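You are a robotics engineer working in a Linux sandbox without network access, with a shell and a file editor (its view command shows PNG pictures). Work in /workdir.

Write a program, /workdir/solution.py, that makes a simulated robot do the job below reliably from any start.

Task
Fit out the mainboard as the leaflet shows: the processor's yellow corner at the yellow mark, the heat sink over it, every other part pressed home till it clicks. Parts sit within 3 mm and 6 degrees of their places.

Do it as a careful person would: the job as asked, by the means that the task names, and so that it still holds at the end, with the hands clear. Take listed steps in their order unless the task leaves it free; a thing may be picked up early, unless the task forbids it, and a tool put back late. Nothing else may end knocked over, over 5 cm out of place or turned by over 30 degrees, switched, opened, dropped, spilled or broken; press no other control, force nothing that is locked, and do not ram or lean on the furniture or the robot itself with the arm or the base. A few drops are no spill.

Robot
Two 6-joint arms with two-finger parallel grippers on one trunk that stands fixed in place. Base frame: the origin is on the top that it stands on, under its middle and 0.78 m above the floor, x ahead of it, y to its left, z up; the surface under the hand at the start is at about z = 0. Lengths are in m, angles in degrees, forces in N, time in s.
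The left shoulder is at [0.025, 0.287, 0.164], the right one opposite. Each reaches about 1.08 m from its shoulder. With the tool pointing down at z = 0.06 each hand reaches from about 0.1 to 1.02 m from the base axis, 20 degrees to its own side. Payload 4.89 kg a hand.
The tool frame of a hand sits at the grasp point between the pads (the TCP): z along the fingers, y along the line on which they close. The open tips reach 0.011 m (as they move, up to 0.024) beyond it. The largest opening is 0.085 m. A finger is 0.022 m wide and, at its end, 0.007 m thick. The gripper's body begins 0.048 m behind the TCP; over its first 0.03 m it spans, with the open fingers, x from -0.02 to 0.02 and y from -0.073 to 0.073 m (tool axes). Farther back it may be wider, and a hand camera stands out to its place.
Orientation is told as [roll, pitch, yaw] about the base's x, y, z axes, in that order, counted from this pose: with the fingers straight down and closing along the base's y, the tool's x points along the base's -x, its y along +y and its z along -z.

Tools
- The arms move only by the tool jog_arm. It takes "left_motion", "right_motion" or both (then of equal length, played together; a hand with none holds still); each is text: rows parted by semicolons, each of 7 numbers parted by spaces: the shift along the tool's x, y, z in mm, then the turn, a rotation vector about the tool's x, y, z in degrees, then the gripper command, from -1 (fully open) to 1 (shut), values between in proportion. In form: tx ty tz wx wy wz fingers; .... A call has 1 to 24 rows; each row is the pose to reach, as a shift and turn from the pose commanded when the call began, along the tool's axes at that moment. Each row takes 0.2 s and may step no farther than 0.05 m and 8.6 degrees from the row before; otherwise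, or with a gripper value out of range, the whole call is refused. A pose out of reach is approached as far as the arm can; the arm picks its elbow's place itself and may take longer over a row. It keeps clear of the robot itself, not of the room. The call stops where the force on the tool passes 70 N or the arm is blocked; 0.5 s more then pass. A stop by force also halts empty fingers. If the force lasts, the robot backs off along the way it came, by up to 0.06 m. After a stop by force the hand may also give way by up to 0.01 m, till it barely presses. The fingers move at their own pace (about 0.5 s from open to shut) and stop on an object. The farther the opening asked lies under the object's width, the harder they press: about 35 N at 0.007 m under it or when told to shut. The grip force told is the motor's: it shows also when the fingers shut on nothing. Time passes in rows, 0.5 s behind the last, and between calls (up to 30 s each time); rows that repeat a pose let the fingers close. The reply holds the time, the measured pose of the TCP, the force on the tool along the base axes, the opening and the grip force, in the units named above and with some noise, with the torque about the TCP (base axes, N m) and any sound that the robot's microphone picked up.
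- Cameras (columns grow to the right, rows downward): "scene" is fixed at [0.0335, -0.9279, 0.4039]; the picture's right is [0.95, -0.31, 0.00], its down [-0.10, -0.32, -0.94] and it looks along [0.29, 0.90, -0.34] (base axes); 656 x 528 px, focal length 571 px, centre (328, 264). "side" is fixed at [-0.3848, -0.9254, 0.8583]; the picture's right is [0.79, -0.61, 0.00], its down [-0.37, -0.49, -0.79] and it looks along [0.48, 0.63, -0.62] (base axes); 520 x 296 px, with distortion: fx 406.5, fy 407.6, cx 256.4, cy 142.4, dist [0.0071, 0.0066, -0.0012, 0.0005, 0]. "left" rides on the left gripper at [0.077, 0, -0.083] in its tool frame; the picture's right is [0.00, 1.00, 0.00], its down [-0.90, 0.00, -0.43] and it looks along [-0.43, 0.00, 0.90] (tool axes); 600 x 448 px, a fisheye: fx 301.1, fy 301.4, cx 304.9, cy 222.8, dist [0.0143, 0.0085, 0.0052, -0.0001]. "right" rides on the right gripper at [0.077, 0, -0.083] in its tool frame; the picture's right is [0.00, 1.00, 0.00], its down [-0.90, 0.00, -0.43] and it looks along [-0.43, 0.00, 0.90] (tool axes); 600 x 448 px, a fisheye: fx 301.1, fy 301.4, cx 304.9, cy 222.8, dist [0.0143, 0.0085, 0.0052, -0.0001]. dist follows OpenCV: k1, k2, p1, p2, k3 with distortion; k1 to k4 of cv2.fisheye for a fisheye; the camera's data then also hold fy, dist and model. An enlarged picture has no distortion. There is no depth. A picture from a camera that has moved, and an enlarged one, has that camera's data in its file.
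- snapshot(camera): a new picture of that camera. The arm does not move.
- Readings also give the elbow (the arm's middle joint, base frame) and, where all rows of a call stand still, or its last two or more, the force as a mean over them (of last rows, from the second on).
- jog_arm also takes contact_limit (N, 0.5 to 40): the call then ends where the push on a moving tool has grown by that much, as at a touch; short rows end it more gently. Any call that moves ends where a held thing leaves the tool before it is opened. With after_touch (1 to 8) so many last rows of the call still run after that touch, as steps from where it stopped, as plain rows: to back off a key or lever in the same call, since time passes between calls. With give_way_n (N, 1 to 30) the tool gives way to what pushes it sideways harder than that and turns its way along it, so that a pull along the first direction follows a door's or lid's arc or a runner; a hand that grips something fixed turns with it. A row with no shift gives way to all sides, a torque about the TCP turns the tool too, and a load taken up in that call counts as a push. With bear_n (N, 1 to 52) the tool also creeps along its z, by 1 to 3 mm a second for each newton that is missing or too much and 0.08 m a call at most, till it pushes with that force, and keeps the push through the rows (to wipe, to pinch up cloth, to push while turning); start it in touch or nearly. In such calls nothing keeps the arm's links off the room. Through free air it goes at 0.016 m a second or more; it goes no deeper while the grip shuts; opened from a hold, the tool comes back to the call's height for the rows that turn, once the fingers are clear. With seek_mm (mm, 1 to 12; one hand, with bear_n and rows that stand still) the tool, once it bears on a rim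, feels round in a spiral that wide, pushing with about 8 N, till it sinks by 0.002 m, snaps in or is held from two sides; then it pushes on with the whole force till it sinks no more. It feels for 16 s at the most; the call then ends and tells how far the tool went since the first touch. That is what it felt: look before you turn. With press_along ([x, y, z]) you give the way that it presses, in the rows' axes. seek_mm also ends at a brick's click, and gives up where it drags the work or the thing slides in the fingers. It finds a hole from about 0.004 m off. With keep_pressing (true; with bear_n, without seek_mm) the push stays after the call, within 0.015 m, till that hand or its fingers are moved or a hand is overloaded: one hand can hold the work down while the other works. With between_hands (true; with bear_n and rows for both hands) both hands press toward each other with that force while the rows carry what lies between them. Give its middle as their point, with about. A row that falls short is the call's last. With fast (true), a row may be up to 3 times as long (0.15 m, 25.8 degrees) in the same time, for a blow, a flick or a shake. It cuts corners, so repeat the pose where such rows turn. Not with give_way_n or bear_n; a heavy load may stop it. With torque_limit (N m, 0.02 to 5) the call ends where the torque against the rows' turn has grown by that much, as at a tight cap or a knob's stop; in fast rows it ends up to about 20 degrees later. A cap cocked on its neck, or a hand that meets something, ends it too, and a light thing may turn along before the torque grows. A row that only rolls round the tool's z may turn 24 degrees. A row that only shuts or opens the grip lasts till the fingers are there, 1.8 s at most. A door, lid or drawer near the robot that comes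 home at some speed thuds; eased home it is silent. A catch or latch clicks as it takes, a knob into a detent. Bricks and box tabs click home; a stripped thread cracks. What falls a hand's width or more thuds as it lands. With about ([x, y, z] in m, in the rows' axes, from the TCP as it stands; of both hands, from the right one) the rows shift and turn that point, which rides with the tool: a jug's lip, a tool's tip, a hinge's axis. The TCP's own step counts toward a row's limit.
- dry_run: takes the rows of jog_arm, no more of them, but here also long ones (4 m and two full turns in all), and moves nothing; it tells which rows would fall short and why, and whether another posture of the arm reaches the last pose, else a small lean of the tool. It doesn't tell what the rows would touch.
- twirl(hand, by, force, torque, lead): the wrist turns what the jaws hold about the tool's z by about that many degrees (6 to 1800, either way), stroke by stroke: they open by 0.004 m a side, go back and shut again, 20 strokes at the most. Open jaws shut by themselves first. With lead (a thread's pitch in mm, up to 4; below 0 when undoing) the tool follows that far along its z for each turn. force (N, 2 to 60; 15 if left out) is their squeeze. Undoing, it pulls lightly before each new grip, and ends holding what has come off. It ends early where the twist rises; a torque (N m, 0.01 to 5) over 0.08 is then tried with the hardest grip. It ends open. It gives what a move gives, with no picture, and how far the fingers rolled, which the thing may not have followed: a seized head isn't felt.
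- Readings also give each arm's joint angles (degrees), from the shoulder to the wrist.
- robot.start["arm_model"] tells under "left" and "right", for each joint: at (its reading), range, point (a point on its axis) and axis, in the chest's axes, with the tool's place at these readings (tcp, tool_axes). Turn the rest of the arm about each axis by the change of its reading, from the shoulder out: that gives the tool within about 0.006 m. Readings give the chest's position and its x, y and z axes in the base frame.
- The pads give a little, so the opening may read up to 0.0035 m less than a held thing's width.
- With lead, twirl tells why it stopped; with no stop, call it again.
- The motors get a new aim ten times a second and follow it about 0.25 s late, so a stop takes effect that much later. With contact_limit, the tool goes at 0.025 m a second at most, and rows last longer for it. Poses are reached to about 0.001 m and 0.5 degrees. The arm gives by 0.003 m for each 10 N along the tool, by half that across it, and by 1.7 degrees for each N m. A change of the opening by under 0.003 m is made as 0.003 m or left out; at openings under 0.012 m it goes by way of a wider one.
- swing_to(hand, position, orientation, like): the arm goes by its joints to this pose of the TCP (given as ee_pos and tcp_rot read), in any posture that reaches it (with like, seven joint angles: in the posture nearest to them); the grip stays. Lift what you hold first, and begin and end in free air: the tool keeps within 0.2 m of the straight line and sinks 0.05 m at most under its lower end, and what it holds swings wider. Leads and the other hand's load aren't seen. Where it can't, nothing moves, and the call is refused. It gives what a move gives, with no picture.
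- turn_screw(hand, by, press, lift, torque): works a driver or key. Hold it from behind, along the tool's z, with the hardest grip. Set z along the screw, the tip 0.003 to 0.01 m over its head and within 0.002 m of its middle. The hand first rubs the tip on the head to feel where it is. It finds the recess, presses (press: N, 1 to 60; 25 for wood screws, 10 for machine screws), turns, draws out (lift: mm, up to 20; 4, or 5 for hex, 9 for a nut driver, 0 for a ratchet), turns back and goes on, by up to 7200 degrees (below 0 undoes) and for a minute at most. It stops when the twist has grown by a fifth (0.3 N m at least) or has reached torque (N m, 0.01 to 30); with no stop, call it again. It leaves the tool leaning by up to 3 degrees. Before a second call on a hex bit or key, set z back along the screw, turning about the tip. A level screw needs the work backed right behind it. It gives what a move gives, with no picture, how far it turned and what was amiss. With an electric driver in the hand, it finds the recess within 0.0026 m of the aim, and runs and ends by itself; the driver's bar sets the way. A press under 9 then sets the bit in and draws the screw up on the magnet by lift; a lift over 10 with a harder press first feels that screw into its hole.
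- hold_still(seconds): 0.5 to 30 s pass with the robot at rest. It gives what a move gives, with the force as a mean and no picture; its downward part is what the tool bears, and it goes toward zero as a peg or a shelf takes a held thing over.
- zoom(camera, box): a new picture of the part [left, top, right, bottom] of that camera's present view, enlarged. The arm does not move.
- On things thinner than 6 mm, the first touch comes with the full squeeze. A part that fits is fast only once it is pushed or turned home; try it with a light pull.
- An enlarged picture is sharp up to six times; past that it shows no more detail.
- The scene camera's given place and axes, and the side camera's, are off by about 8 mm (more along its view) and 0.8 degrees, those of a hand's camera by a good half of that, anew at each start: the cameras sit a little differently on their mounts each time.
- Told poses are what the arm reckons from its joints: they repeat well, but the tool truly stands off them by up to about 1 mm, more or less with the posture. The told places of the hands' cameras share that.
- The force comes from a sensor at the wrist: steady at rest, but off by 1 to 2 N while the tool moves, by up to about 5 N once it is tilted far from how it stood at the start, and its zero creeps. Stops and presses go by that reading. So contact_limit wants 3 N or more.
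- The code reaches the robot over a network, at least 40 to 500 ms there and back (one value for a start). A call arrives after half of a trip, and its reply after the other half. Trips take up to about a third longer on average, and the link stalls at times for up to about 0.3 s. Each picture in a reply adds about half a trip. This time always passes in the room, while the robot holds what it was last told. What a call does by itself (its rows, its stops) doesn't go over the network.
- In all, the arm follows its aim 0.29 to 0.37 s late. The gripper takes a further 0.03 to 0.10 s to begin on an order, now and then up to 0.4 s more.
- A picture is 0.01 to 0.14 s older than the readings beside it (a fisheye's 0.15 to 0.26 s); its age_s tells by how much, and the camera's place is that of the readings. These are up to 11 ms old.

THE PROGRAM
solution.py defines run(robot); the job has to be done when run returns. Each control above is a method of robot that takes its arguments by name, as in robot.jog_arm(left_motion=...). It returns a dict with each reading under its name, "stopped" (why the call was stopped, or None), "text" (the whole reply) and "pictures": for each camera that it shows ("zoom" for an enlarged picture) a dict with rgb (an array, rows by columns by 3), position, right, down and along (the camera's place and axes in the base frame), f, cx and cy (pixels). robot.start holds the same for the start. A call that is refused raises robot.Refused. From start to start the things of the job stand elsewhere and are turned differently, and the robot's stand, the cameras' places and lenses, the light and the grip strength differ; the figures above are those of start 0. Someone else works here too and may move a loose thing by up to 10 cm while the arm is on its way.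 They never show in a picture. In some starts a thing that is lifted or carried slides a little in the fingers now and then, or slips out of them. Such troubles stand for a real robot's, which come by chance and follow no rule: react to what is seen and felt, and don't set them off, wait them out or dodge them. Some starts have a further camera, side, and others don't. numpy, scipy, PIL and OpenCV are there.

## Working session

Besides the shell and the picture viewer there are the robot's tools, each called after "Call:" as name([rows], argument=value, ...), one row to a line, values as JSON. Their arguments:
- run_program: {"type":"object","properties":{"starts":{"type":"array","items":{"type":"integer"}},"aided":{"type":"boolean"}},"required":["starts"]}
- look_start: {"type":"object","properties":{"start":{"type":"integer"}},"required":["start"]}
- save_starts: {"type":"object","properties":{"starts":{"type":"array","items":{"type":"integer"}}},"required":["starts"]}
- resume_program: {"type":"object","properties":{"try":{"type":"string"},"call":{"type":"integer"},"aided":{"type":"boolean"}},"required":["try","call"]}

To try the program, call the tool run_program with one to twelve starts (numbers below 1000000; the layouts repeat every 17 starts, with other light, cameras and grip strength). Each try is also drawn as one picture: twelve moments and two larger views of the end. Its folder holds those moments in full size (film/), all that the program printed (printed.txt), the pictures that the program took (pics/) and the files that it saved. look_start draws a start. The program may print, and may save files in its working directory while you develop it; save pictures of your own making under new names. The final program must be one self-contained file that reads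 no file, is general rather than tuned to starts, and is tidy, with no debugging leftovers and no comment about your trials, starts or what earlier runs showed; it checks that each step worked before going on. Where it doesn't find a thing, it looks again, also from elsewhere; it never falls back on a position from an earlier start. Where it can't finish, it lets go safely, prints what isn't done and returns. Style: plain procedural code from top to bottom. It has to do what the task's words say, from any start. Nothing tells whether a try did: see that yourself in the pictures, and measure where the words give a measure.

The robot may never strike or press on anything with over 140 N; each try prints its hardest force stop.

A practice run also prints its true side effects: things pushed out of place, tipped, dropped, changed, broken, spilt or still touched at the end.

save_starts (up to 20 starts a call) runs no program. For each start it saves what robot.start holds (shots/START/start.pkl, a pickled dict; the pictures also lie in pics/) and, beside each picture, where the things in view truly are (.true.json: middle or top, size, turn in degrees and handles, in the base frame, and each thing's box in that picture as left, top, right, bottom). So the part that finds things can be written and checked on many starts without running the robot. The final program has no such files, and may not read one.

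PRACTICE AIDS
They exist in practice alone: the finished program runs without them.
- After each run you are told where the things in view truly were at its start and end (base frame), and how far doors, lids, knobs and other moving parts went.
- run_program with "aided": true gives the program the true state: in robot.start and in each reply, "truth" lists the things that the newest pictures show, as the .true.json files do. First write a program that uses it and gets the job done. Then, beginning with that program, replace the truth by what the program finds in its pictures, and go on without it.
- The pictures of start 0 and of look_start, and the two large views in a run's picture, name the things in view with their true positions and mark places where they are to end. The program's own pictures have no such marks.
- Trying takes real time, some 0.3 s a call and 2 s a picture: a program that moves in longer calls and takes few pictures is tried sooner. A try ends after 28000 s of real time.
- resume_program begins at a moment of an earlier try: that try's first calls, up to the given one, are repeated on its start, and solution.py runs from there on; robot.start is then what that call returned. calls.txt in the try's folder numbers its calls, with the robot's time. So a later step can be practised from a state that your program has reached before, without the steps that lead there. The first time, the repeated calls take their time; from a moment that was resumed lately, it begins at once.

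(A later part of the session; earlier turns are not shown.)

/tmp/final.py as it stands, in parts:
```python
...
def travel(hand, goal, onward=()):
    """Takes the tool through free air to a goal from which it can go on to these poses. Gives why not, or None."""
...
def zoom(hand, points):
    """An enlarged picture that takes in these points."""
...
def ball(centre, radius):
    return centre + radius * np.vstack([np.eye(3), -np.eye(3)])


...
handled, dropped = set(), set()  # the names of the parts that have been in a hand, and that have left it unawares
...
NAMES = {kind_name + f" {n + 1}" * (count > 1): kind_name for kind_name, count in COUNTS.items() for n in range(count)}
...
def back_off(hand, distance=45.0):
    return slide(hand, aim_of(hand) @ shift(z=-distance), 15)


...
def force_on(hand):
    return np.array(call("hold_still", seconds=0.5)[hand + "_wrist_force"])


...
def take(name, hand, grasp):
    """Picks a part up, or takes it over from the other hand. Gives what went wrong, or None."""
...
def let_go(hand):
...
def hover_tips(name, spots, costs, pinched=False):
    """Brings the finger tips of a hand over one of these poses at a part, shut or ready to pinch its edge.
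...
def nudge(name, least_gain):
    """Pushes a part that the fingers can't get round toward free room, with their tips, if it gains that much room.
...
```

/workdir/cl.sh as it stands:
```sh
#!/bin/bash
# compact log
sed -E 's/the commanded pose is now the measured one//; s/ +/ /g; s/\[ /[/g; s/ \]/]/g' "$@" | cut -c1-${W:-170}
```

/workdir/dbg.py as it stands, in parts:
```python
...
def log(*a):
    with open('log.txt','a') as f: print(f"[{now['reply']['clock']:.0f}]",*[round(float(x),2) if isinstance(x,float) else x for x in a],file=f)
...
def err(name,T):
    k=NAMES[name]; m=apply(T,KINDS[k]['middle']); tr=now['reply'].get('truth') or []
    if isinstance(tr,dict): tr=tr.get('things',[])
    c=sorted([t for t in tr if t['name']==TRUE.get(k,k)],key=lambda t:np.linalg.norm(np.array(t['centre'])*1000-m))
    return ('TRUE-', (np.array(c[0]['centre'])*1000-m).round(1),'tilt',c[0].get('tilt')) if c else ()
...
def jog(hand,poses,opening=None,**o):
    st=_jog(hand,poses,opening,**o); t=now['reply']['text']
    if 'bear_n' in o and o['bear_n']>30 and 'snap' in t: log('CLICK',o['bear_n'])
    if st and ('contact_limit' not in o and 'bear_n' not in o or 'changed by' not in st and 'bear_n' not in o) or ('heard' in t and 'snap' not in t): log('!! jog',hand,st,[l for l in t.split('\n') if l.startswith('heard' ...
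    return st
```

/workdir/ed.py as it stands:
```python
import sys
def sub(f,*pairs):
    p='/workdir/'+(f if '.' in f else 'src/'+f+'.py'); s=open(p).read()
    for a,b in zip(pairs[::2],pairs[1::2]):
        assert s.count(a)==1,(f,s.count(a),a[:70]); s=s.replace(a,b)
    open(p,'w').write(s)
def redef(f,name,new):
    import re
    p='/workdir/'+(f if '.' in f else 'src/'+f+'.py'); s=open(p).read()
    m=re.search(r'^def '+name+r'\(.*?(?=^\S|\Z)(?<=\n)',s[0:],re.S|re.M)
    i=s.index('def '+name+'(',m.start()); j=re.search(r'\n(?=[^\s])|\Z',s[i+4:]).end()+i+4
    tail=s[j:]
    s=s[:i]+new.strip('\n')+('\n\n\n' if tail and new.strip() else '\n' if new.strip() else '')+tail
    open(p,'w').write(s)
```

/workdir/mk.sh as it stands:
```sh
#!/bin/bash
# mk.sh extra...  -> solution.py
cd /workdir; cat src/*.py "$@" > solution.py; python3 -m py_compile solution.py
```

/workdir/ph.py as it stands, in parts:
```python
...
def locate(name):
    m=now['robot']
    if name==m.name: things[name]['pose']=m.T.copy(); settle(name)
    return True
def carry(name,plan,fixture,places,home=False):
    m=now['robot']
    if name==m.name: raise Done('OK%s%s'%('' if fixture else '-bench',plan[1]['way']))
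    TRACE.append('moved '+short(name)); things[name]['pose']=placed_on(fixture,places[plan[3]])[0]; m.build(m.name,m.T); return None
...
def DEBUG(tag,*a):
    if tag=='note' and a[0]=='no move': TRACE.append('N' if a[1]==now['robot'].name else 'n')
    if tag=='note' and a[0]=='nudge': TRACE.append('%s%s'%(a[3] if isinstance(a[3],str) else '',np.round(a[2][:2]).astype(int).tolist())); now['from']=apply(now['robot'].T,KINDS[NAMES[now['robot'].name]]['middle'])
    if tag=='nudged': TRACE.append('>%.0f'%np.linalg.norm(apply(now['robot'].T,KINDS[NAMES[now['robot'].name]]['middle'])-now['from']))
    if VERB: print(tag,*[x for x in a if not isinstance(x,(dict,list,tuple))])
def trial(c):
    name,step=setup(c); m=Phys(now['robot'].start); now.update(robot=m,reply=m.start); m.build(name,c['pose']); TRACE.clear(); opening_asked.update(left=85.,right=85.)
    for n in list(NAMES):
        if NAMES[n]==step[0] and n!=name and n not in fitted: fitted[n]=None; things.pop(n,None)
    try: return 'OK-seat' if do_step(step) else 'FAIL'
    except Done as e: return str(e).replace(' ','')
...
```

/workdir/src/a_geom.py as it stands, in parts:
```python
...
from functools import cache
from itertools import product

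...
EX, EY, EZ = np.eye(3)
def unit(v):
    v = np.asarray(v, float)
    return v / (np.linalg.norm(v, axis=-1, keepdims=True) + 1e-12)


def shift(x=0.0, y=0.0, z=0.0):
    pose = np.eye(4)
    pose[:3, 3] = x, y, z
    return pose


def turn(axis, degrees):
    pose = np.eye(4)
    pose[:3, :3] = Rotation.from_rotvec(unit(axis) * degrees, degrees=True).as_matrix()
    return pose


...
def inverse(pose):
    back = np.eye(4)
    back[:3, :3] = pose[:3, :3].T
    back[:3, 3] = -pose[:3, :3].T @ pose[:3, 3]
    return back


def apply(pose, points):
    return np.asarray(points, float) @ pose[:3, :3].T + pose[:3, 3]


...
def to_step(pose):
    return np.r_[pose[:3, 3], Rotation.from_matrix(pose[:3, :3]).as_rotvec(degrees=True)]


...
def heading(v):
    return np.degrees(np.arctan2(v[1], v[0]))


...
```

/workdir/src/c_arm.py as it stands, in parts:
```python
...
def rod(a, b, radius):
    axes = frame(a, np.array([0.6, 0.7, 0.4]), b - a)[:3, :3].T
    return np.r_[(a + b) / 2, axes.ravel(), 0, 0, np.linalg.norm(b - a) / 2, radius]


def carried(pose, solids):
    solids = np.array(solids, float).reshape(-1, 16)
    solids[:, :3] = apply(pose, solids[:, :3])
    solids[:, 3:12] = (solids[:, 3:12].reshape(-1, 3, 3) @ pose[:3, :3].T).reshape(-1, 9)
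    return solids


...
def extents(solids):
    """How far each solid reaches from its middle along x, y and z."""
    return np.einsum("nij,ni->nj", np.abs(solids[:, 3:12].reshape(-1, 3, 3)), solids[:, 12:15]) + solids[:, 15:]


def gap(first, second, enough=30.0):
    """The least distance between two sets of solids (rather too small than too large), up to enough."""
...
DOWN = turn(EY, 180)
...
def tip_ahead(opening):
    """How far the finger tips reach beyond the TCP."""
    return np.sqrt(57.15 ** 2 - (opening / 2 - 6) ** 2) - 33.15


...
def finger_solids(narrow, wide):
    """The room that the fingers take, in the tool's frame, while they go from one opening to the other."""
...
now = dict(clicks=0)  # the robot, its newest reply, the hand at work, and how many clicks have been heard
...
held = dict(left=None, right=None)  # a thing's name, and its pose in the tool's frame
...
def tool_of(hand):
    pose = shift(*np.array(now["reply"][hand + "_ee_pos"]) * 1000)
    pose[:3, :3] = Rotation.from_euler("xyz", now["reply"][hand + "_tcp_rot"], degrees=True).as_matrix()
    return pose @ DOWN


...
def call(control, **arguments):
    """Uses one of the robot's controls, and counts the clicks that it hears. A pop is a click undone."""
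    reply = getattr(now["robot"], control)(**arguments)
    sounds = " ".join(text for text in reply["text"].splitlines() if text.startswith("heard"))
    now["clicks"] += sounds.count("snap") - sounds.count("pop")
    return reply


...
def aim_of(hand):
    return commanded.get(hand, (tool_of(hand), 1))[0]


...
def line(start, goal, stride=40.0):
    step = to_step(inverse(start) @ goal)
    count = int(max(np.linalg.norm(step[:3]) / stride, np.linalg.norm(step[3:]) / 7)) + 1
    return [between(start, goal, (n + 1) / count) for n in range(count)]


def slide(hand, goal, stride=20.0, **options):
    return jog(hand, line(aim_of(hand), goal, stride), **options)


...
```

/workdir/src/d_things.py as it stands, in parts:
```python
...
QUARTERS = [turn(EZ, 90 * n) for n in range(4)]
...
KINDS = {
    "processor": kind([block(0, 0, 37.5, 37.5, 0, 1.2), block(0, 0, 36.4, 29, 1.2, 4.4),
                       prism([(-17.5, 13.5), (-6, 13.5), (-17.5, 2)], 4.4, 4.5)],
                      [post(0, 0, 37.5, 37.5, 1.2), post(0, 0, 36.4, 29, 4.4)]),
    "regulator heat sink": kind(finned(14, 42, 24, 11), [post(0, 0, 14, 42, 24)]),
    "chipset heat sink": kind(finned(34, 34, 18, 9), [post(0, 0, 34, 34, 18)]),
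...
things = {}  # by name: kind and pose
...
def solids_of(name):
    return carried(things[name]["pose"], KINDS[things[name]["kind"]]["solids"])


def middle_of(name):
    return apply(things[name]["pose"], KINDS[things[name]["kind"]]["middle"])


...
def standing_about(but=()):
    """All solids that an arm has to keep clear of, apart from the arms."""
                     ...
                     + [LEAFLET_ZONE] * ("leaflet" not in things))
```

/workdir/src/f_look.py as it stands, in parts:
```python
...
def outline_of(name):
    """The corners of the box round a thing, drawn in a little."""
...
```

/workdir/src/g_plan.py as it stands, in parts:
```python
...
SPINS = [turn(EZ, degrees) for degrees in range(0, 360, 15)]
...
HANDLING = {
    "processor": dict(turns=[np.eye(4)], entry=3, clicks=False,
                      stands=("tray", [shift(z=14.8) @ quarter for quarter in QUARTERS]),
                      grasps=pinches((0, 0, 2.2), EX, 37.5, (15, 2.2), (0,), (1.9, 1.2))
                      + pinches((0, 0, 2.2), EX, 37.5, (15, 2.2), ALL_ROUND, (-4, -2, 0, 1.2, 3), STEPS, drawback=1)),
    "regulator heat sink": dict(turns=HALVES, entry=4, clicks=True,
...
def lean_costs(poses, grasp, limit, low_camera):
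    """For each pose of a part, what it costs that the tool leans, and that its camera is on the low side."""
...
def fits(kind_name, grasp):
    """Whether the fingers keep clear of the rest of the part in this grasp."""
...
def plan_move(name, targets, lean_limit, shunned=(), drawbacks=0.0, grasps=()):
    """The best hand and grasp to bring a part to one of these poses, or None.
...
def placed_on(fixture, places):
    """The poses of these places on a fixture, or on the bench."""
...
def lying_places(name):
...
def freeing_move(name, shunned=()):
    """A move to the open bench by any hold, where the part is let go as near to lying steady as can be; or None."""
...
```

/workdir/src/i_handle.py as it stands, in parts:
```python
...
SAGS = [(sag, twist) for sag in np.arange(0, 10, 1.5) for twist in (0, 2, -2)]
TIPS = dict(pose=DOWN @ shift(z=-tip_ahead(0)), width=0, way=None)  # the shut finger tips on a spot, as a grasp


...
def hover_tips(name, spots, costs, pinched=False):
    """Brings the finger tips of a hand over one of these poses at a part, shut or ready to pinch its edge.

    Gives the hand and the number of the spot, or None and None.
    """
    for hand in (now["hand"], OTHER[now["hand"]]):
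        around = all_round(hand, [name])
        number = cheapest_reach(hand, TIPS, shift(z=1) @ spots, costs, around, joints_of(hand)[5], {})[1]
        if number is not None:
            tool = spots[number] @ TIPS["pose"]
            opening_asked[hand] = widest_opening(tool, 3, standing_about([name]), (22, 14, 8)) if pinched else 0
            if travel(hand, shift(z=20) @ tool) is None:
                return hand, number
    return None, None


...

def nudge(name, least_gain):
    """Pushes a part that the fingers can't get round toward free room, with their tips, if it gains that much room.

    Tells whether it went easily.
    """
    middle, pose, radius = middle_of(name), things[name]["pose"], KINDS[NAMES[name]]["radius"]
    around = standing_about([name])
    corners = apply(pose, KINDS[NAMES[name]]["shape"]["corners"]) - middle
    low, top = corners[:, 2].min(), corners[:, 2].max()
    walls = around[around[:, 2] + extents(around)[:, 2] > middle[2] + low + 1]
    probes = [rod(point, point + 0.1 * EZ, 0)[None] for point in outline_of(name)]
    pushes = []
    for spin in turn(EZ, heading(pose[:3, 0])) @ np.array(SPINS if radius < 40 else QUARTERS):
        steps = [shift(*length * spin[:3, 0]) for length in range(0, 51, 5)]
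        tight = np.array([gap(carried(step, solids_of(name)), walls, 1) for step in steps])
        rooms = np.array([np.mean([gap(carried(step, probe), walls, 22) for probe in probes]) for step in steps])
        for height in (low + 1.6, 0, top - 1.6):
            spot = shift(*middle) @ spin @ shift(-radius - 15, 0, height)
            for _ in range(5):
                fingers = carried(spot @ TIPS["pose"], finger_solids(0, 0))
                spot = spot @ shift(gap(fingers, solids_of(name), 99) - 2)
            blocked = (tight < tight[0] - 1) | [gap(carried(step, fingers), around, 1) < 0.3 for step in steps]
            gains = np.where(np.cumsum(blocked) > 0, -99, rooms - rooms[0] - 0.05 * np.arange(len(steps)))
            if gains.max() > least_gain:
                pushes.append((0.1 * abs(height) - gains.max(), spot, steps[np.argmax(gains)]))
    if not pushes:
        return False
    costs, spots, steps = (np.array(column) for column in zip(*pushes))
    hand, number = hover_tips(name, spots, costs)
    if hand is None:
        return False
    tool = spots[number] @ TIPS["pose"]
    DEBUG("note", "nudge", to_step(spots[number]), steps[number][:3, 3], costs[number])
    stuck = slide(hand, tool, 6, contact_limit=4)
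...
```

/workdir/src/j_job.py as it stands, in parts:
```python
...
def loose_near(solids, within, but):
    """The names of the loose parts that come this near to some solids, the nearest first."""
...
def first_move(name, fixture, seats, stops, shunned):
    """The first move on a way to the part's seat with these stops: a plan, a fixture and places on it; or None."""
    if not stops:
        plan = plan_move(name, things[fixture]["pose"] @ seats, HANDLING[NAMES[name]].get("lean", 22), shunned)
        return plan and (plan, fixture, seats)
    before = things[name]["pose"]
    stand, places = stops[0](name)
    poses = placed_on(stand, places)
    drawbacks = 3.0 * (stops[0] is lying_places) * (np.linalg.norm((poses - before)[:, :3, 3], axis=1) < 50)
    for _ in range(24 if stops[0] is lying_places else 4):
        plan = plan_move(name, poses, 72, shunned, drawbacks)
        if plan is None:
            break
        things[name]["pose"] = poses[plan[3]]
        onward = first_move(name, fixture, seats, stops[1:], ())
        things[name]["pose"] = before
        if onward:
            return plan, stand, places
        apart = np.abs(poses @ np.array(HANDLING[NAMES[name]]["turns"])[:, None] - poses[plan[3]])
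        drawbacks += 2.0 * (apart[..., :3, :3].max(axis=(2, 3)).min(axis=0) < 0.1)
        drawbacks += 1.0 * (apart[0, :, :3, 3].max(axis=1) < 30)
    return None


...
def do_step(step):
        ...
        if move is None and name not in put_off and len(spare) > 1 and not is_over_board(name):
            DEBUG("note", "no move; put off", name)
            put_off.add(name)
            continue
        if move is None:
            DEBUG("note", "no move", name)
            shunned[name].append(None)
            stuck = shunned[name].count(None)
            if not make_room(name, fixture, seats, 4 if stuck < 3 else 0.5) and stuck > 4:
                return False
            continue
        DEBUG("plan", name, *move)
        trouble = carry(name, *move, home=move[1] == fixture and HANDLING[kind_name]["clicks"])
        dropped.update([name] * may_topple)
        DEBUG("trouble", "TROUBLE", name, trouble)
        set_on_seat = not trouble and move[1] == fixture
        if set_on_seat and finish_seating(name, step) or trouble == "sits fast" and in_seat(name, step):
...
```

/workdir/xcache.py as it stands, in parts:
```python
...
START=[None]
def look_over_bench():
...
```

```bash
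cd /workdir && export OMP_NUM_THREADS=1 OPENBLAS_NUM_THREADS=1; SEL="[$(grep -h NONE ev0.txt ev1.txt | grep -E 'cell|pin|beeper' | awk '{print $1}' | tr '\n' ',')]"; (timeout 1500 python3 ph.py 0 2 "$SEL" > ev6.txt 2>&1 &); grep -l "def drag" bak/*/*.py | head; grep -h -B1 -A3 "drag" runs/*/log.txt | ./cl.sh | head -40; grep -h -A1 "note nudge" runs/*/log.txt | grep -v "^--" | ./cl.sh | head -30
```

```text
bak/c9/i_handle.py
[452] note no move beeper
[463] drag [316. -304.1 45.2] F [-0.4 0.2 0.8] w 0.0 touch 
[466] dragged [287.4 -296. 39.3] F [-0.1 -0.3 -1.] w 0.0 
[472] find beeper [0.5, 0.48, 0.43]
[472] 056_close_beeper 2 [0.5, 0.48, 0.43] at [317.6 -303.8 15.] up [-0.21 -0.98 0.] x [0. -0. -1.] TRUE- [-1.6 -1.2 -0.] tilt 90
[477] 057_close_beeper 2 [0.87, 0.4, 0.39] at [316.7 -304.2 15.] up [0.91 -0.41 0.] x [0. -0. -1.] TRUE- [-0.7 -0.8 0.] tilt 90
--
[530] note no move beeper
[541] drag [317.2 -304.1 45.3] F [-0.5 0.2 0.5] w 0.0 touch 
[543] dragged [291.6 -304.1 40.3] F [0.4 -0.2 -0.7] w 0.0 
[551] find beeper [0.36, 0.33, 0.33]
[551] 067_close_beeper 2 [0.36, 0.33, 0.33] at [291.5 -304.2 14.9] up [0.91 -0.41 0.] x [-0. 0. 1.] TRUE- [23.5 -3.8 0.1] tilt 90
[557] 068_close_tray 2 [0.9, 0.88, 0.88] at [275.3 -289.3 8.6] up [0. -0. 1.] x [1. -0. -0.]
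--
[1053] note no move push pin 1
[1067] drag [323.1 -243.4 44.7] F [-0.8 0.4 1.] w 0.0 touch 
[1070] dragged [285.5 -233.3 31.8] F [4. -0.9 4.1] w 0.0 
[1077] find push pin 1 [0.0, 0.0, 0.0]
[1077] 128_close_pin1 2 [0.0, 0.0, 0.0] at [283.7 -232.8 14.5] up [0.88 0.48 -0.] x [0. 0. 1.] TRUE- [38.3 -9.2 0.5] tilt 90
[1083] 129_close_tray 2 [0.9, 0.88, 0.88] at [276.1 -289.7 8.6] up [0. 0. 1.] x [1. 0. -0.]
--
[1644] note no move blue card
[1653] drag [228.3 55.7 83.8] F [-0.5 0.1 0.] w 0.0 
[1654] dragged [231.3 60.4 80.] F [-0.2 -0.5 -0.4] w 0.0 
[1661] 205_close_bluecard 2 [0.92, 0.63, 0.42] at [229.5 56. 36.9] up [-0.8 0. 0.6] x [0.6 -0.02 0.8]
[1661] note no move blue card
[1669] drag [229.1 55.9 81.5] F [-0.1 0. -0.2] w 0.0 
[1671] dragged [230.8 60.4 76.8] F [-0.4 -0.4 -0.5] w 0.0 
[1678] 206_close_bluecard 2 [0.82, 0.44, 0.33] at [229.1 55.8 37.3] up [-0.8 -0.01 0.6] x [0.6 -0.03 0.8]
[1678] note no move blue card
[1687] drag [229.4 55.4 83.2] F [0.3 0.2 -0.7] w 0.0 
[1688] dragged [230.3 60.3 78.6] F [0.3 -0.2 -0.5] w 0.0 
[1694] 207_close_bluecard 2 [0.88, 0.64, 0.4] at [229.5 55.7 35.4] up [-0.81 0. 0.59] x [0.59 -0.03 0.81]
[1694] note no move blue card
[1702] drag [229.6 56.2 80.4] F [0.2 -0.6 -0.7] w 0.0 
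[1704] dragged [230.9 60.6 76.] F [0.2 -0.7 1.] w 0.0 
[1709] 208_close_bluecard 2 [0.76, 0.45, 0.33] at [229.2 56. 36.9] up [-0.8 -0. 0.6] x [0.6 -0.02 0.8]
[1709] note no move blue card
[1718] drag [229.5 56. 82.] F [-0.1 -0.1 -0.2] w 0.0 
[1719] dragged [230.3 60.7 77.5] F [0. 0. -0.8] w 0.0 
[1417] note nudge [490.74 -6.37 11.05 0. 0. 75.] [3.88 14.49 0.] -1.4
[1420] nudged [495. 7.7 35.] F [-0.4 -0.6 -0.1] w 0.0 
[453] note nudge [338.74 -298.19 20.38 -0. -0. -165.] [-24.15 -6.47 0.] -17.68
[457] nudged [315.5 -304.7 44.9] F [2.3 -1.2 4.1] w 0.0 
[934] note nudge [347.76 -229.22 18.83 -0. -0. -150.] [-38.97 -22.5 0.] -22.48
[938] nudged [309.1 -251.6 42.6] F [-0.4 0.2 1.8] w 0.0 
[878] note nudge [336.91 187.29 25.41 -0. -0. -179.91] [-35. -0.06 0.] -10.24
[882] nudged [302.3 187.4 49.5] F [3.1 0.5 0.4] w 0.0 
[1012] note nudge [258.78 239.38 40.53 -0. -0. -124.15] [-11.23 -16.55 0.] -13.59
[1015] nudged [247.1 223.2 64.1] F [0.1 0.7 0.7] w 0.0 
[1036] note nudge [278.65 236.85 39.92 -0. -0. -139.06] [-18.89 -16.38 0.] -15.1
[1040] nudged [260. 220.5 63.7] F [-0.6 0.3 0.8] w 0.0 
[1691] note nudge [279.1 244.22 29.54 -0. -0. -138.27] [-18.66 -16.64 0.] -9.48
[1694] nudged [260.4 227.9 53.] F [-0.7 1.3 0.4] w 0.0 
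[1722] note nudge [278.12 241.52 26.98 -0. -0. -137.96] [-14.85 -13.39 0.] -13.67
[1725] nudged [263.3 227.4 50.8] F [-0.1 0.8 0.1] w 0.0 
[1836] note nudge [258.71 244.09 40.21 -0. -0. -122.96] [-10.88 -16.78 0.] -14.83
[1839] nudged [247.5 227. 64.2] F [0.5 1.1 0.] w 0.0 
[1860] note nudge [278.68 242.59 40.57 -0. -0. -138.03] [-18.59 -16.72 0.] -15.77
[1863] nudged [260.2 225.9 64.2] F [-0.2 0.6 0.2] w 0.0 
[1491] note nudge [516.51 203.97 10.21 -0. -0. -92.55] [-0.44 -9.99 0.] -1.29
[1494] nudged [515.6 194. 33.6] F [0.2 1.5 -0.7] w 0.0 
[416] note nudge [248.77 -167.16 31.83 0. 0. -74.6] [13.28 -48.2 0.] -9.04
[432] nudged [262. -216. 55.4] F [0. -0.4 -0.5] w 0.0 
[1388] note nudge [354.39 -363.85 16.25 0. 0. 34.29] [12.39 8.45 0.] -1.96
[1394] nudged [362.9 -358.3 41.2] F [-0.1 -0.7 2.5] w 0.0 touch 
[1415] note nudge [358.5 -333.62 16.25 0. 0. -52.23] [9.19 -11.86 0.] -1.97
[1421] nudged [364. -341. 40.] F [0.3 0.7 0.7] w 0.0 touch 
[1442] note nudge [355.41 -341.26 16.25 0. 0. -31.78] [12.75 -7.9 0.] -1.79
[1447] nudged [361.8 -344.5 40.4] F [-0.1 0.1 0.7] w 0.0 touch 
```

```bash
cd /workdir && sleep 240; sort -k2,2 ev6.txt | W=150 ./cl.sh
```

```text
18 coincell OK(1,-180,1) 8s [-127. -156. 2.] [-0. 0. -1.] -> [-127. -156. 2.] movedbeeper
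90 coincell OK(1,-30,1) 32s [-126. -41. 18.] [0.3 0.5 0.8] -> [-126. -41. 18.] NN
116 pin1 FAIL 49s [13. 55. 19.] [-0.9 -0.4 0.] -> [13. 55. 19.] NNNNN
44 pin1 OK-bench(1,-105,1) 31s [13. 48. 32.] [-0.6 0.8 -0.2] -> [29. 46. 32.] NNN[35,1]>21
48 pin2 FAIL 48s [-79. -36. 19.] [0.1 -1. 0.] -> [-79. -36. 19.] NNNNN
52 pin3 FAIL 46s [9. -47. 33.] [-0.8 -0.3 -0.5] -> [9. -47. 33.] NNNNN
56 pin4 FAIL 49s [-81. 53. 19.] [0.1 1. 0.] -> [-81. 53. 19.] NNNNN
```

```bash
cd /workdir && pkill -f ph.py; sort -k2,2 ev6.txt | W=150 ./cl.sh | tail -5; python3 - <<'EOF'
exec(open('ed.py').read())
sub('i_handle','''TIPS = dict(pose=DOWN @ shift(z=-tip_ahead(0)), width=0, way=None)  # the shut finger tips on a spot, as a grasp
''','','if travel(hand, shift(z=20) @ tool) is None:','if travel(hand, tool @ shift(z=-25)) is None:')
redef('i_handle','nudge','''def nudge(name, least_gain):
    """Pushes a part that the fingers can't get round toward free room, with their tips, if it gains that much room.

    Tells whether it went easily.
    """
    pushes = plan_pushes(name, least_gain)
    if not pushes:
        return False
    costs, spots, steps = (np.array(column) for column in zip(*pushes))
    hand, number = hover_tips(name, spots, costs)
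    if hand is None:
        return False
    tool = spots[number] @ TIPS["pose"]
    pushed.append((spots[number][:3, 3], unit(steps[number][:3, 3])))
    DEBUG("note", "nudge", to_step(spots[number]), steps[number][:3, 3], costs[number])
    stuck = slide(hand, tool, 6, contact_limit=4)
    if not stuck:
        at_rest = force_on(hand)
        stuck = any(slide(hand, pose, 5, contact_limit=5) or np.linalg.norm(force_on(hand) - at_rest) > 2.2
                    for pose in line(tool, steps[number] @ tool, 8))
        things[name]["pose"] = shift(*(tool_of(hand) - tool)[:2, 3]) @ things[name]["pose"]
        DEBUG("nudged", hand)
        slide(hand, shift(*-2 * unit(steps[number][:3, 3])) @ aim_of(hand))
    back_off(hand)
    return not stuck
''')
open('src/g_plan.py','a').write('''

# ---------------------------------------------------------------- planning a push

TIPS = dict(pose=DOWN @ shift(z=-tip_ahead(0)), width=0, way=None)  # the shut finger tips on a spot, as a grasp
# How the tips may be held for a push along x, each with a cost: upright or leaning, broadside or edge first.
TIP_HOLDS = [(0.04 * abs(tilt), turn(axis, tilt) @ quarter) for quarter in QUARTERS[:2]
             for axis, tilt in [(EX, 0), *product((EX, EY), (25, -25, 45, -45))]]
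pushed = []  # where the tips have been set for a push, and which way they went


def tips_at(spot):
    return carried(spot @ TIPS["pose"], finger_solids(0, 0))


def tips_behind(own, start, hold):
    """Where the tips nearly touch these solids when they come along the x of a pose, so held; None if they pass by."""
    tips = tips_at(hold)
    hold = shift(z=-(tips[:, 2] - extents(tips)[:, 2]).min()) @ hold
    for _ in range(6):
        start = start @ shift(gap(tips_at(start @ hold), own, 99) - 1.5)
    touches = gap(tips_at(start @ hold), own) < 2 and gap(tips_at(start @ shift(6) @ hold), own) < -1.2
    return start @ hold if touches else None


def room_gains(name, steps, around):
    """How much more room a part has after each of these steps, as far as nothing is in its way."""
    own = solids_of(name)
    walls = around[around[:, 2] + extents(around)[:, 2] > (own[:, 2] - extents(own)[:, 2]).min() + 1]
    probes = [rod(point, point + 0.1 * EZ, 0)[None] for point in outline_of(name)]
    least = min(0, gap(own, walls)) - 1
    steps = takewhile(lambda step: gap(carried(step, own), walls, 1) > least, steps)
    rooms = np.array([np.mean([gap(carried(step, probe), walls, 22) for probe in probes]) for step in steps])
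    return rooms - rooms[0] - 0.1 * np.arange(len(rooms))


def plan_pushes(name, least_gain):
    """The pushes by which a part gains this much room: for each a cost, the spot for the tips, and the step to make."""
    own, middle, pose, form = solids_of(name), middle_of(name), things[name]["pose"], KINDS[NAMES[name]]
    around, pushes = standing_about([name]), []
    longest = pose[:3, np.argmax(form["size"])]
    for spin in turn(EZ, heading(longest)) @ np.array(SPINS if form["radius"] < 40 else SPINS[::3]):
        steps = [shift(*length * spin[:3, 0]) for length in range(0, 131, 5)]
        gains = room_gains(name, steps, around)
        _, sides, heights = apply(inverse(shift(*middle) @ spin) @ pose, form["shape"]["corners"]).T
        sides = (0, 0.4 * sides.min(), 0.4 * sides.max()) if np.ptp(sides) > 40 else (0,)
        for side, height in product(sides, np.linspace(heights.min() + 1.2, heights.max() - 2, 4)):
            for cost, hold in TIP_HOLDS if gains.max() > least_gain else []:
                spot = tips_behind(own, shift(*middle) @ spin @ shift(-form["radius"] - 40, side, height), hold)
                free = [] if spot is None else list(takewhile(
                    lambda step: gap(tips_at(step @ spot), around, 1) > 0.3, steps[:np.argmax(gains) + 1]))
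                if free and gains[:len(free)].max() > least_gain:
                    cost += 5 * sum(np.linalg.norm(spot[:3, 3] - at) < 25 and way @ spin[:3, 0] > 0.9 for at, way in pushed)
                    pushes.append((cost + 0.1 * abs(height) + 0.05 * abs(side) - gains[:len(free)].max(), spot,
                                   steps[np.argmax(gains[:len(free)])]))
    return pushes
''')
sub('a_geom','from itertools import product','from itertools import product, takewhile')
sub('ph.py','TRACE.clear();','TRACE.clear(); pushed.clear();')
EOF
sed -n '/^def outline_of/,$p' src/f_look.py
export OMP_NUM_THREADS=1 OPENBLAS_NUM_THREADS=1; SEL="[$(grep -h NONE ev2.txt ev3.txt | grep stick | awk '{print $1}' | tr '\n' ',')]"; (timeout 550 python3 ph.py 0 2 "$SEL" > ev4.txt 2>&1 & timeout 550 python3 ph.py 1 2 "$SEL" > ev5.txt 2>&1; wait); cat ev4.txt ev5.txt | sort -k2,2 | ./cl.sh
```

```text
44 pin1 OK-bench(1,-105,1) 31s [13. 48. 32.] [-0.6 0.8 -0.2] -> [29. 46. 32.] NNN[35,1]>21
122 pin2 OK-bench(2,0,1) 56s [-82. -25. 19.] [0.8 0.6 0.] -> [-81. -27. 19.] NNN[4,-3]>1N[2,-5]>1N[2,-5]>1
48 pin2 FAIL 48s [-79. -36. 19.] [0.1 -1. 0.] -> [-79. -36. 19.] NNNNN
52 pin3 FAIL 46s [9. -47. 33.] [-0.8 -0.3 -0.5] -> [9. -47. 33.] NNNNN
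56 pin4 FAIL 49s [-81. 53. 19.] [0.1 1. 0.] -> [-81. 53. 19.] NNNNN
def outline_of(name):
    """The corners of the box round a thing, drawn in a little."""
    form = KINDS[things[name]["kind"]]
    return apply(things[name]["pose"], form["middle"] + 0.45 * form["size"] * box(-1, 1, -1, 1, -1, 1))
24 stick1 OK-hand 21s [-0. -56. 29.] [0. -0.9 0.4] -> [14. -69. 24.] N[28,-10]>20
240 stick1 OK-hand 19s [-1. -55. 29.] [-0. -0.9 0.4] -> [13. -67. 24.] NmovedyellowcardN[29,-9]>18
27 stick1 OK-bench(1,0,1) 6s [-70. 150. 13.] [-0. 0.9 0.5] -> [-134. 153. 12.] N[-65,0]>64
97 stick1 OK-hand 29s [-9. -60. 28.] [0. 1. -0.3] -> [-10. -63. 25.] NNN[-5,-9]>4
244 stick2 OK-hand 23s [-8. -86. 25.] [-0. -1. 0.2] -> [56. -87. 24.] NmovedyellowcardN[80,0]>3N[75,0]>61
105 stick3 FAIL 17s [-14. 57. 29.] [0. 0.9 0.4] -> [-14. 57. 29.] NNNNN
179 stick3 OK-bench(2,180,0) 18s [-66. 152. 13.] [-0. -1. -0.1] -> [49. 164. 8.] N[120,4]>3N[115,4]>114
248 stick3 OK-hand 15s [-2. 84. 24.] [0. -1. 0.] -> [99. 71. 16.] NmovedyellowcardN[105,-9]>103
249 stick3 OK-hand 16s [-2. 58. 28.] [-0. 0.9 0.4] -> [11. 63. 24.] NmovedyellowcardN[34,6]>15
251 stick3 FAIL 12s [-20. 162. 9.] [0. -1. -0.2] -> [-20. 162. 9.] NmovedyellowcardNNNN
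32 stick3 OK-hand 10s [-4. 84. 24.] [-0. -1. 0.] -> [34. 86. 24.] N[40,0]>38
35 stick3 OK-bench(2,0,0) 12s [-133. 171. 12.] [0. 0.9 -0.4] -> [-180. 172. 8.] N[-115,0]>47
109 stick4 OK-hand 9s [-6. 89. 24.] [-0. -1. -0.] -> [38. 88. 24.] N[45,1]>43
181 stick4 OK-hand 10s [-6. 89. 24.] [0. 1. -0.] -> [37. 87. 24.] N[45,0]>43
183 stick4 FAIL 16s [-59. 153. 12.] [-0. 1. 0.1] -> [-59. 153. 12.] NNNNN
255 stick4 FAIL 16s [-51. 152. 11.] [-0. 1. 0.] -> [-5. 153. 11.] NmovedyellowcardNN[100,6]>45NN
36 stick4 OK-hand 12s [-4. 87. 24.] [-0. 1. 0.] -> [34. 87. 24.] N[40,0]>38
39 stick4 OK-hand 18s [-87. 158. 11.] [0. 1. 0.] -> [-130. 163. 11.] NNN[-45,5]>43
```

```bash
cd /workdir && python3 - <<'EOF'
exec(open('ed.py').read())
redef('g_plan','room_gains','''def finger_places(name):
    """The fingers, as solids, in a spread of the grasps that a part allows as it lies."""
    handling, found = HANDLING[NAMES[name]], {}
    poses = things[name]["pose"] @ np.array(handling["turns"])
    for grasp in sorted(handling["grasps"], key=lambda grasp: -grasp["cost"]):
        for tool in poses[lean_costs(poses, grasp, 50, 0) < np.inf] @ grasp["pose"]:
            if fits(NAMES[name], grasp):
                key = (*tool[:3, 3] // 15, *np.abs(tool[:3, 1]) // 0.3, *tool[:3, 2] // 0.4)
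                found[key] = carried(tool, finger_solids(grasp["width"], grasp["width"] + 4))
    return list(found.values())


def room_gains(name, steps, around, fingers):
    """How much more room a part, and fingers round it, have after each of these steps; till it runs into something."""
    own, rooms, deepest = solids_of(name), [], 0.0
    walls = around[around[:, 2] + extents(around)[:, 2] > (own[:, 2] - extents(own)[:, 2]).min() + 1]
    probes = [rod(point, point + 0.1 * EZ, 0)[None] for point in outline_of(name)]
    for step in steps:
        deepest = max(deepest, min(0, gap(own, walls)) - 1 - gap(carried(step, own), walls, 1))
        if deepest > 0 and len(rooms) > 3:
            break
        near = carried(inverse(step), walls)
        grip_room = max([-4] + [gap(solids, near, 3) for solids in fingers])
        room = 0.5 * np.mean([gap(probe, near, 22) for probe in probes]) + 2 * grip_room - 0.2 * len(rooms)
        rooms.append(rooms[0] - deepest if deepest > 0 else room)
    return np.r_[-99, -99, np.array(rooms[2:]) - rooms[0]]
''')
sub('g_plan','around, pushes = standing_about([name]), []','around, fingers, pushes = standing_about([name]), finger_places(name), []','room_gains(name, steps, around)\n','room_gains(name, steps, around, fingers)\n')
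sub('j_job','4 if stuck < 3 else 0.5) and stuck > 4','4 if stuck < 3 else 0.5 if stuck < 5 else -20) and stuck > 10')
EOF
export OMP_NUM_THREADS=1 OPENBLAS_NUM_THREADS=1; SEL="[$(grep -h NONE ev2.txt ev3.txt | grep stick | awk '{print $1}' | tr '\n' ',')]"; (timeout 550 python3 ph.py 0 2 "$SEL" > ev4.txt 2>&1 & timeout 550 python3 ph.py 1 2 "$SEL" > ev5.txt 2>&1; wait); cat ev4.txt ev5.txt | sort -k2,2 | ./cl.sh
```

```text
24 stick1 OK-hand 27s [-0. -56. 29.] [0. -0.9 0.4] -> [15. -69. 24.] NNN[23,-9]>20
240 stick1 OK-hand 20s [-1. -55. 29.] [-0. -0.9 0.4] -> [-1. -61. 24.] NmovedyellowcardNN[9,-18]>8
27 stick1 OK-bench(1,0,1) 6s [-70. 150. 13.] [-0. 0.9 0.5] -> [-134. 153. 12.] N[-65,0]>64
97 stick1 OK-hand 31s [-9. -60. 28.] [0. 1. -0.3] -> [-10. -63. 25.] NNNNN[-5,-9]>4
244 stick2 OK-hand 19s [-8. -86. 25.] [-0. -1. 0.2] -> [56. -87. 24.] NmovedyellowcardN[80,0]>3N[75,0]>61
105 stick3 OK-hand 29s [-14. 57. 29.] [0. 0.9 0.4] -> [-10. 66. 25.] NNNNN[8,6]>11
179 stick3 FAIL 47s [-66. 152. 13.] [-0. -1. -0.1] -> [-22. 148. 11.] N[115,4]>3N[115,4]>58N[55,2]>0N[55,1]>0N[55,1]>0N[-10,0]>8N[-7,-7]>4N[7,-7]>0N[-10,0]>8N[-7,-7]>0N[7
248 stick3 OK-hand 14s [-2. 84. 24.] [0. -1. 0.] -> [36. 80. 24.] NmovedyellowcardN[40,-3]>38
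249 stick3 OK-hand 20s [-2. 58. 28.] [-0. 0.9 0.4] -> [11. 63. 24.] NmovedyellowcardNN[30,5]>14
251 stick3 OK-bench(2,180,0) 21s [-20. 162. 9.] [0. -1. -0.2] -> [-12. 167. 6.] NmovedyellowcardNNNN[10,-1]>10
32 stick3 OK-hand 11s [-4. 84. 24.] [-0. -1. 0.] -> [34. 86. 24.] N[40,0]>38
35 stick3 OK-bench(2,0,0) 25s [-133. 171. 12.] [0. 0.9 -0.4] -> [-180. 172. 8.] NNNNN[-110,0]>47
109 stick4 OK-hand 10s [-6. 89. 24.] [-0. -1. -0.] -> [38. 88. 24.] N[45,1]>43
181 stick4 OK-hand 11s [-6. 89. 24.] [0. 1. -0.] -> [37. 87. 24.] N[45,0]>43
183 stick4 OK-hand 9s [-59. 153. 12.] [-0. 1. 0.1] -> [-27. 158. 11.] N[84,15]>32
255 stick4 FAIL 45s [-51. 152. 11.] [-0. 1. 0.] -> [-13. 148. 11.] NmovedyellowcardN[100,6]>45N[-15,0]>13N[-10,0]>8N[-7,-7]>4N[10,0]>9N[10,0]>9N[7,-7]>1N[7,-7]>1N[7,-7]>2
36 stick4 OK-hand 10s [-4. 87. 24.] [-0. 1. 0.] -> [34. 87. 24.] N[40,0]>38
39 stick4 OK-hand 7s [-87. 158. 11.] [0. 1. 0.] -> [-115. 161. 11.] N[-30,3]>28
```

```bash
cd /workdir && python3 - <<'EOF'
exec(open('ed.py').read())
sub('j_job','''    if not stops:
        plan = plan_move(name, things[fixture]["pose"] @ seats, HANDLING[NAMES[name]].get("lean", 22), shunned)
        return plan and (plan, fixture, seats)
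''','''    if not stops:
        poses = placed_on(fixture, seats)
        covered = loose_near(carried(poses[0], KINDS[NAMES[name]]["solids"]), 1, [name])
        plan = None if covered else plan_move(name, poses, HANDLING[NAMES[name]].get("lean", 22), shunned)
        return plan and (plan, fixture, seats)
''','''    if plan is None:
        stand, places = lying_places(name)
        plan = plan_move(name, places, 72)
    DEBUG("plan", name, plan, stand, places)
    return plan is not None and carry(name, plan, stand, places) is None and locate(name)
''','''    if plan is None:
        stand, places = lying_places(name)
        plan = plan_move(name, places, 72)
    move = (plan, stand, places) if plan else name in dropped and freeing_move(name)
    if not move:
        return False
    DEBUG("plan", name, *move)
    trouble = carry(name, *move)
    dropped.update([name] * (not plan))
    return trouble is None and locate(name)
''')
EOF
export OMP_NUM_THREADS=1 OPENBLAS_NUM_THREADS=1; SEL="[$(grep -h NONE ev0.txt ev1.txt | grep -E 'cell|pin|beeper' | awk '{print $1}' | sort -n | awk 'NR%2==0' | tr '\n' ',')]"; (timeout 570 python3 ph.py 0 2 "$SEL" > ev6.txt 2>&1 & timeout 570 python3 ph.py 1 2 "$SEL" > ev7.txt 2>&1; wait); cat ev6.txt ev7.txt | sort -k2,2 | ./cl.sh
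```

```text
21 beeper OK-bench(2,0,1) 6s [-85. -2. 19.] [0.1 -1. 0.] -> [-85. -2. 19.] 
93 beeper FAIL 147s [-87. -74. 19.] [0.1 -1. 0.] -> [-101. -77. 19.] NNNNN[-5,8]>1N[-7,-7]>2N[6,-8]>0N[5,-65]>2N[5,-65]>0N[5,-65]>0N[5,-65]>0N[5,-65]>0N[2,10]>0N[5,-65]>0
18 coincell OK(1,-180,1) 9s [-127. -156. 2.] [-0. 0. -1.] -> [-127. -156. 2.] movedbeeper
118 pin1 FAIL 154s [14. -40. 33.] [0.8 0.3 0.4] -> [11. -32. 31.] NNNNN[10,1]>6N[20,2]>11N[-10,-2]>7N[-10,2]>3N[10,3]>3N[-9,5]>3N[10,3]>3N[-10,3]>3N[-9,4]>1
45 pin1 FAIL 137s [19. 54. 19.] [-0.4 -0.9 0.] -> [19. 54. 19.] NNNNNNNNNNN
47 pin1 OK-bench(2,0,1) 62s [32. -32. 31.] [0.4 0.9 0.] -> [28. -36. 31.] NNNNN[-10,-2]>5
49 pin2 FAIL 143s [-39. -55. 19.] [-0.7 0.7 0.] -> [-39. -55. 19.] NNNNNNNNNNN
52 pin3 FAIL 146s [9. -47. 33.] [-0.8 -0.3 -0.5] -> [28. -55. 19.] NNNNN[35,4]>24NNNNNN
54 pin3 FAIL 131s [41. -76. 28.] [0.6 0.8 0.] -> [41. -76. 28.] NNNNNNNNNNN
57 pin4 OK(1,-45,1) 24s [-64. 50. 19.] [0.2 1. 0.] -> [-64. 50. 19.] NN
```

```bash
cd /workdir && python3 - <<'EOF'
exec(open('ed.py').read())
sub('g_plan','if np.ptp(sides) > 40 else (0,)','if np.ptp(sides) > 40 else (0, -5, 5)')
EOF
export OMP_NUM_THREADS=1 OPENBLAS_NUM_THREADS=1; SEL="[17,89,161,233,20,236,237,164,162,94]"; (timeout 570 python3 ph.py 0 2 "$SEL" > ev6.txt 2>&1 & timeout 570 python3 ph.py 1 2 "$SEL" > ev7.txt 2>&1; wait); cat ev6.txt ev7.txt | sort -k2,2 | ./cl.sh
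```

```text
164 beeper OK-bench(2,0,1) 6s [-105. -5. 19.] [-0.4 0.9 0.] -> [-105. -5. 19.] 
20 beeper OK-bench(1,-105,1) 20s [-88. -57. 20.] [-0.3 0.9 -0.2] -> [-88. -57. 20.] N
236 beeper OK-bench(1,-120,0) 26s [-115. -52. 21.] [-0. -0. -1.] -> [-115. -52. 21.] N
161 coincell FAIL 235s [-126. -47. 14.] [-0. 0. -1.] -> [-127. -46. 14.] NNNNN[-6,-8]>2NNNNNN
17 coincell FAIL 226s [-126. -41. 18.] [0.3 0.5 0.9] -> [-126. -46. 14.] N[17,-10]>5NNNNNNNNNN
233 coincell FAIL 224s [-121. -47. 14.] [-0. -0. 1.] -> [-121. -47. 14.] NNNNNNNNNNN
89 coincell FAIL 248s [-107. -51. 14.] [-0. -0. 1.] -> [-127. -51. 14.] NNN[2,-10]>6NN[-8,-6]>9N[-9,-5]>6N[-10,-1]>1N[-10,-3]>1NNN
```

```bash
cd /workdir && cat x4.py | head -30; cat > x6.py <<'EOF'

def true_of(name):
    zoom(now['hand'],ball(middle_of(name),40)); r=call('snapshot',camera=now['hand']); now['reply']=dict(now['reply'],truth=r.get('truth')); return err(name,things[name]['pose'])
def run(robot):
    now.update(robot=robot, reply=robot.start, hand=None)
    look_over_bench()
    name,place={3:('coin cell',shift(-105,-12,12)),4:('push pin 1',shift(-100,-15,19)@turn(EX,90)),5:('coin cell',shift(-121,-47,14.5))}[START[0]]
    locate(name); places=[place@s for s in SPINS] if 'cell' in name else [shift(-100,-5,19.5)@turn(EZ,y)@turn(EY,90)@s for y in (90,-90) for s in SPINS]
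    if START[0]==5: places=[shift(z=3)@p for p in places]
    plan=plan_move(name,placed_on('board',places),72); DEBUG('plan',name,plan,'board',places)
    hand,grasp,spin,n=plan; things[name]['pose']=things[name]['pose']@spin
    log(take(name,hand,grasp)); tool=placed_on('board',places[n])[0]@inverse(held[hand][1])
    travel(hand,shift(z=25)@tool); slide(hand,shift(z=.3)@tool,4,contact_limit=4); let_go(hand); dropped.add(name)
    ways={3:[(3,(0,12),0),(6,(12,0),0),(2,(-12,0),0),(4,(0,-12),25)],4:[(3,(0,12),0),(6,(0,-12),0),(3,(8,0),0)],5:[(3,(12,0),0),(4,(5,12),0),(6,(0,12),0)]}[START[0]]
    for force,way,tilt in ways:
        locate(name); form=KINDS[NAMES[name]]; top=apply(things[name]['pose'],form['shape']['corners'])[:,2].max()
        spots=shift(*middle_of(name)[:2],top)@np.array(SPINS)@turn(EX,tilt)@shift(z=3*bool(tilt))
        hand,n=hover_tips(name,spots,np.zeros(len(spots)))
        if hand is None: log('no hover'); continue
        tool=spots[n]@TIPS['pose']; slide(hand,shift(z=-4)@tool,5,contact_limit=4); DEBUG('tips',hand)
        jog(hand,[aim_of(hand)]*2+line(aim_of(hand),shift(*way)@aim_of(hand),2),bear_n=force,press_along=[float(n) for n in -tool_of(hand)[2,:3]]); DEBUG('dragged',hand); log(force,way,tilt,now['reply']['text'][-200:].replace('\n','|'))
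        back_off(hand); log('true',*true_of(name))
    locate(name)
EOF
./mk.sh dbg.py xcache.py x6.py
```

```text
VAR=[(-45,3,-8),(-45,4,-7),(-30,3,-7),(-30,2,-8),(-45,4,-7)]
def run(robot):
    now.update(robot=robot, reply=robot.start, hand=None); LIMIT[0]=420
    look_over_bench(); name='coin cell'; H=HANDLING[name]; step=[s for s in JOB if s[0]==name][0]
    seats=step[2]@np.array(SPINS); t,d,o=VAR[START[0]%5]; log('VARIANT',t,d,o)
    H['grasps']=pinches((0,0,1.6),EY,20,(3,1.6),(t,),(d,),(o,)); H['lean']=50
    for cycle in range(8):
        if not locate(name): log('LOST'); return
        H['short']=3.2
        plan=plan_move(name,things['board']['pose']@seats,50,[None])
        H['short']=5.5
        DEBUG('plan',name,plan,'board',seats)
        if plan is None: return
        trouble=carry(name,plan,'board',seats,home=True)
        log('TROUBLE' if trouble else 'PUT',trouble)
        if not trouble: log('RESULT',see_seated(name,step))
```

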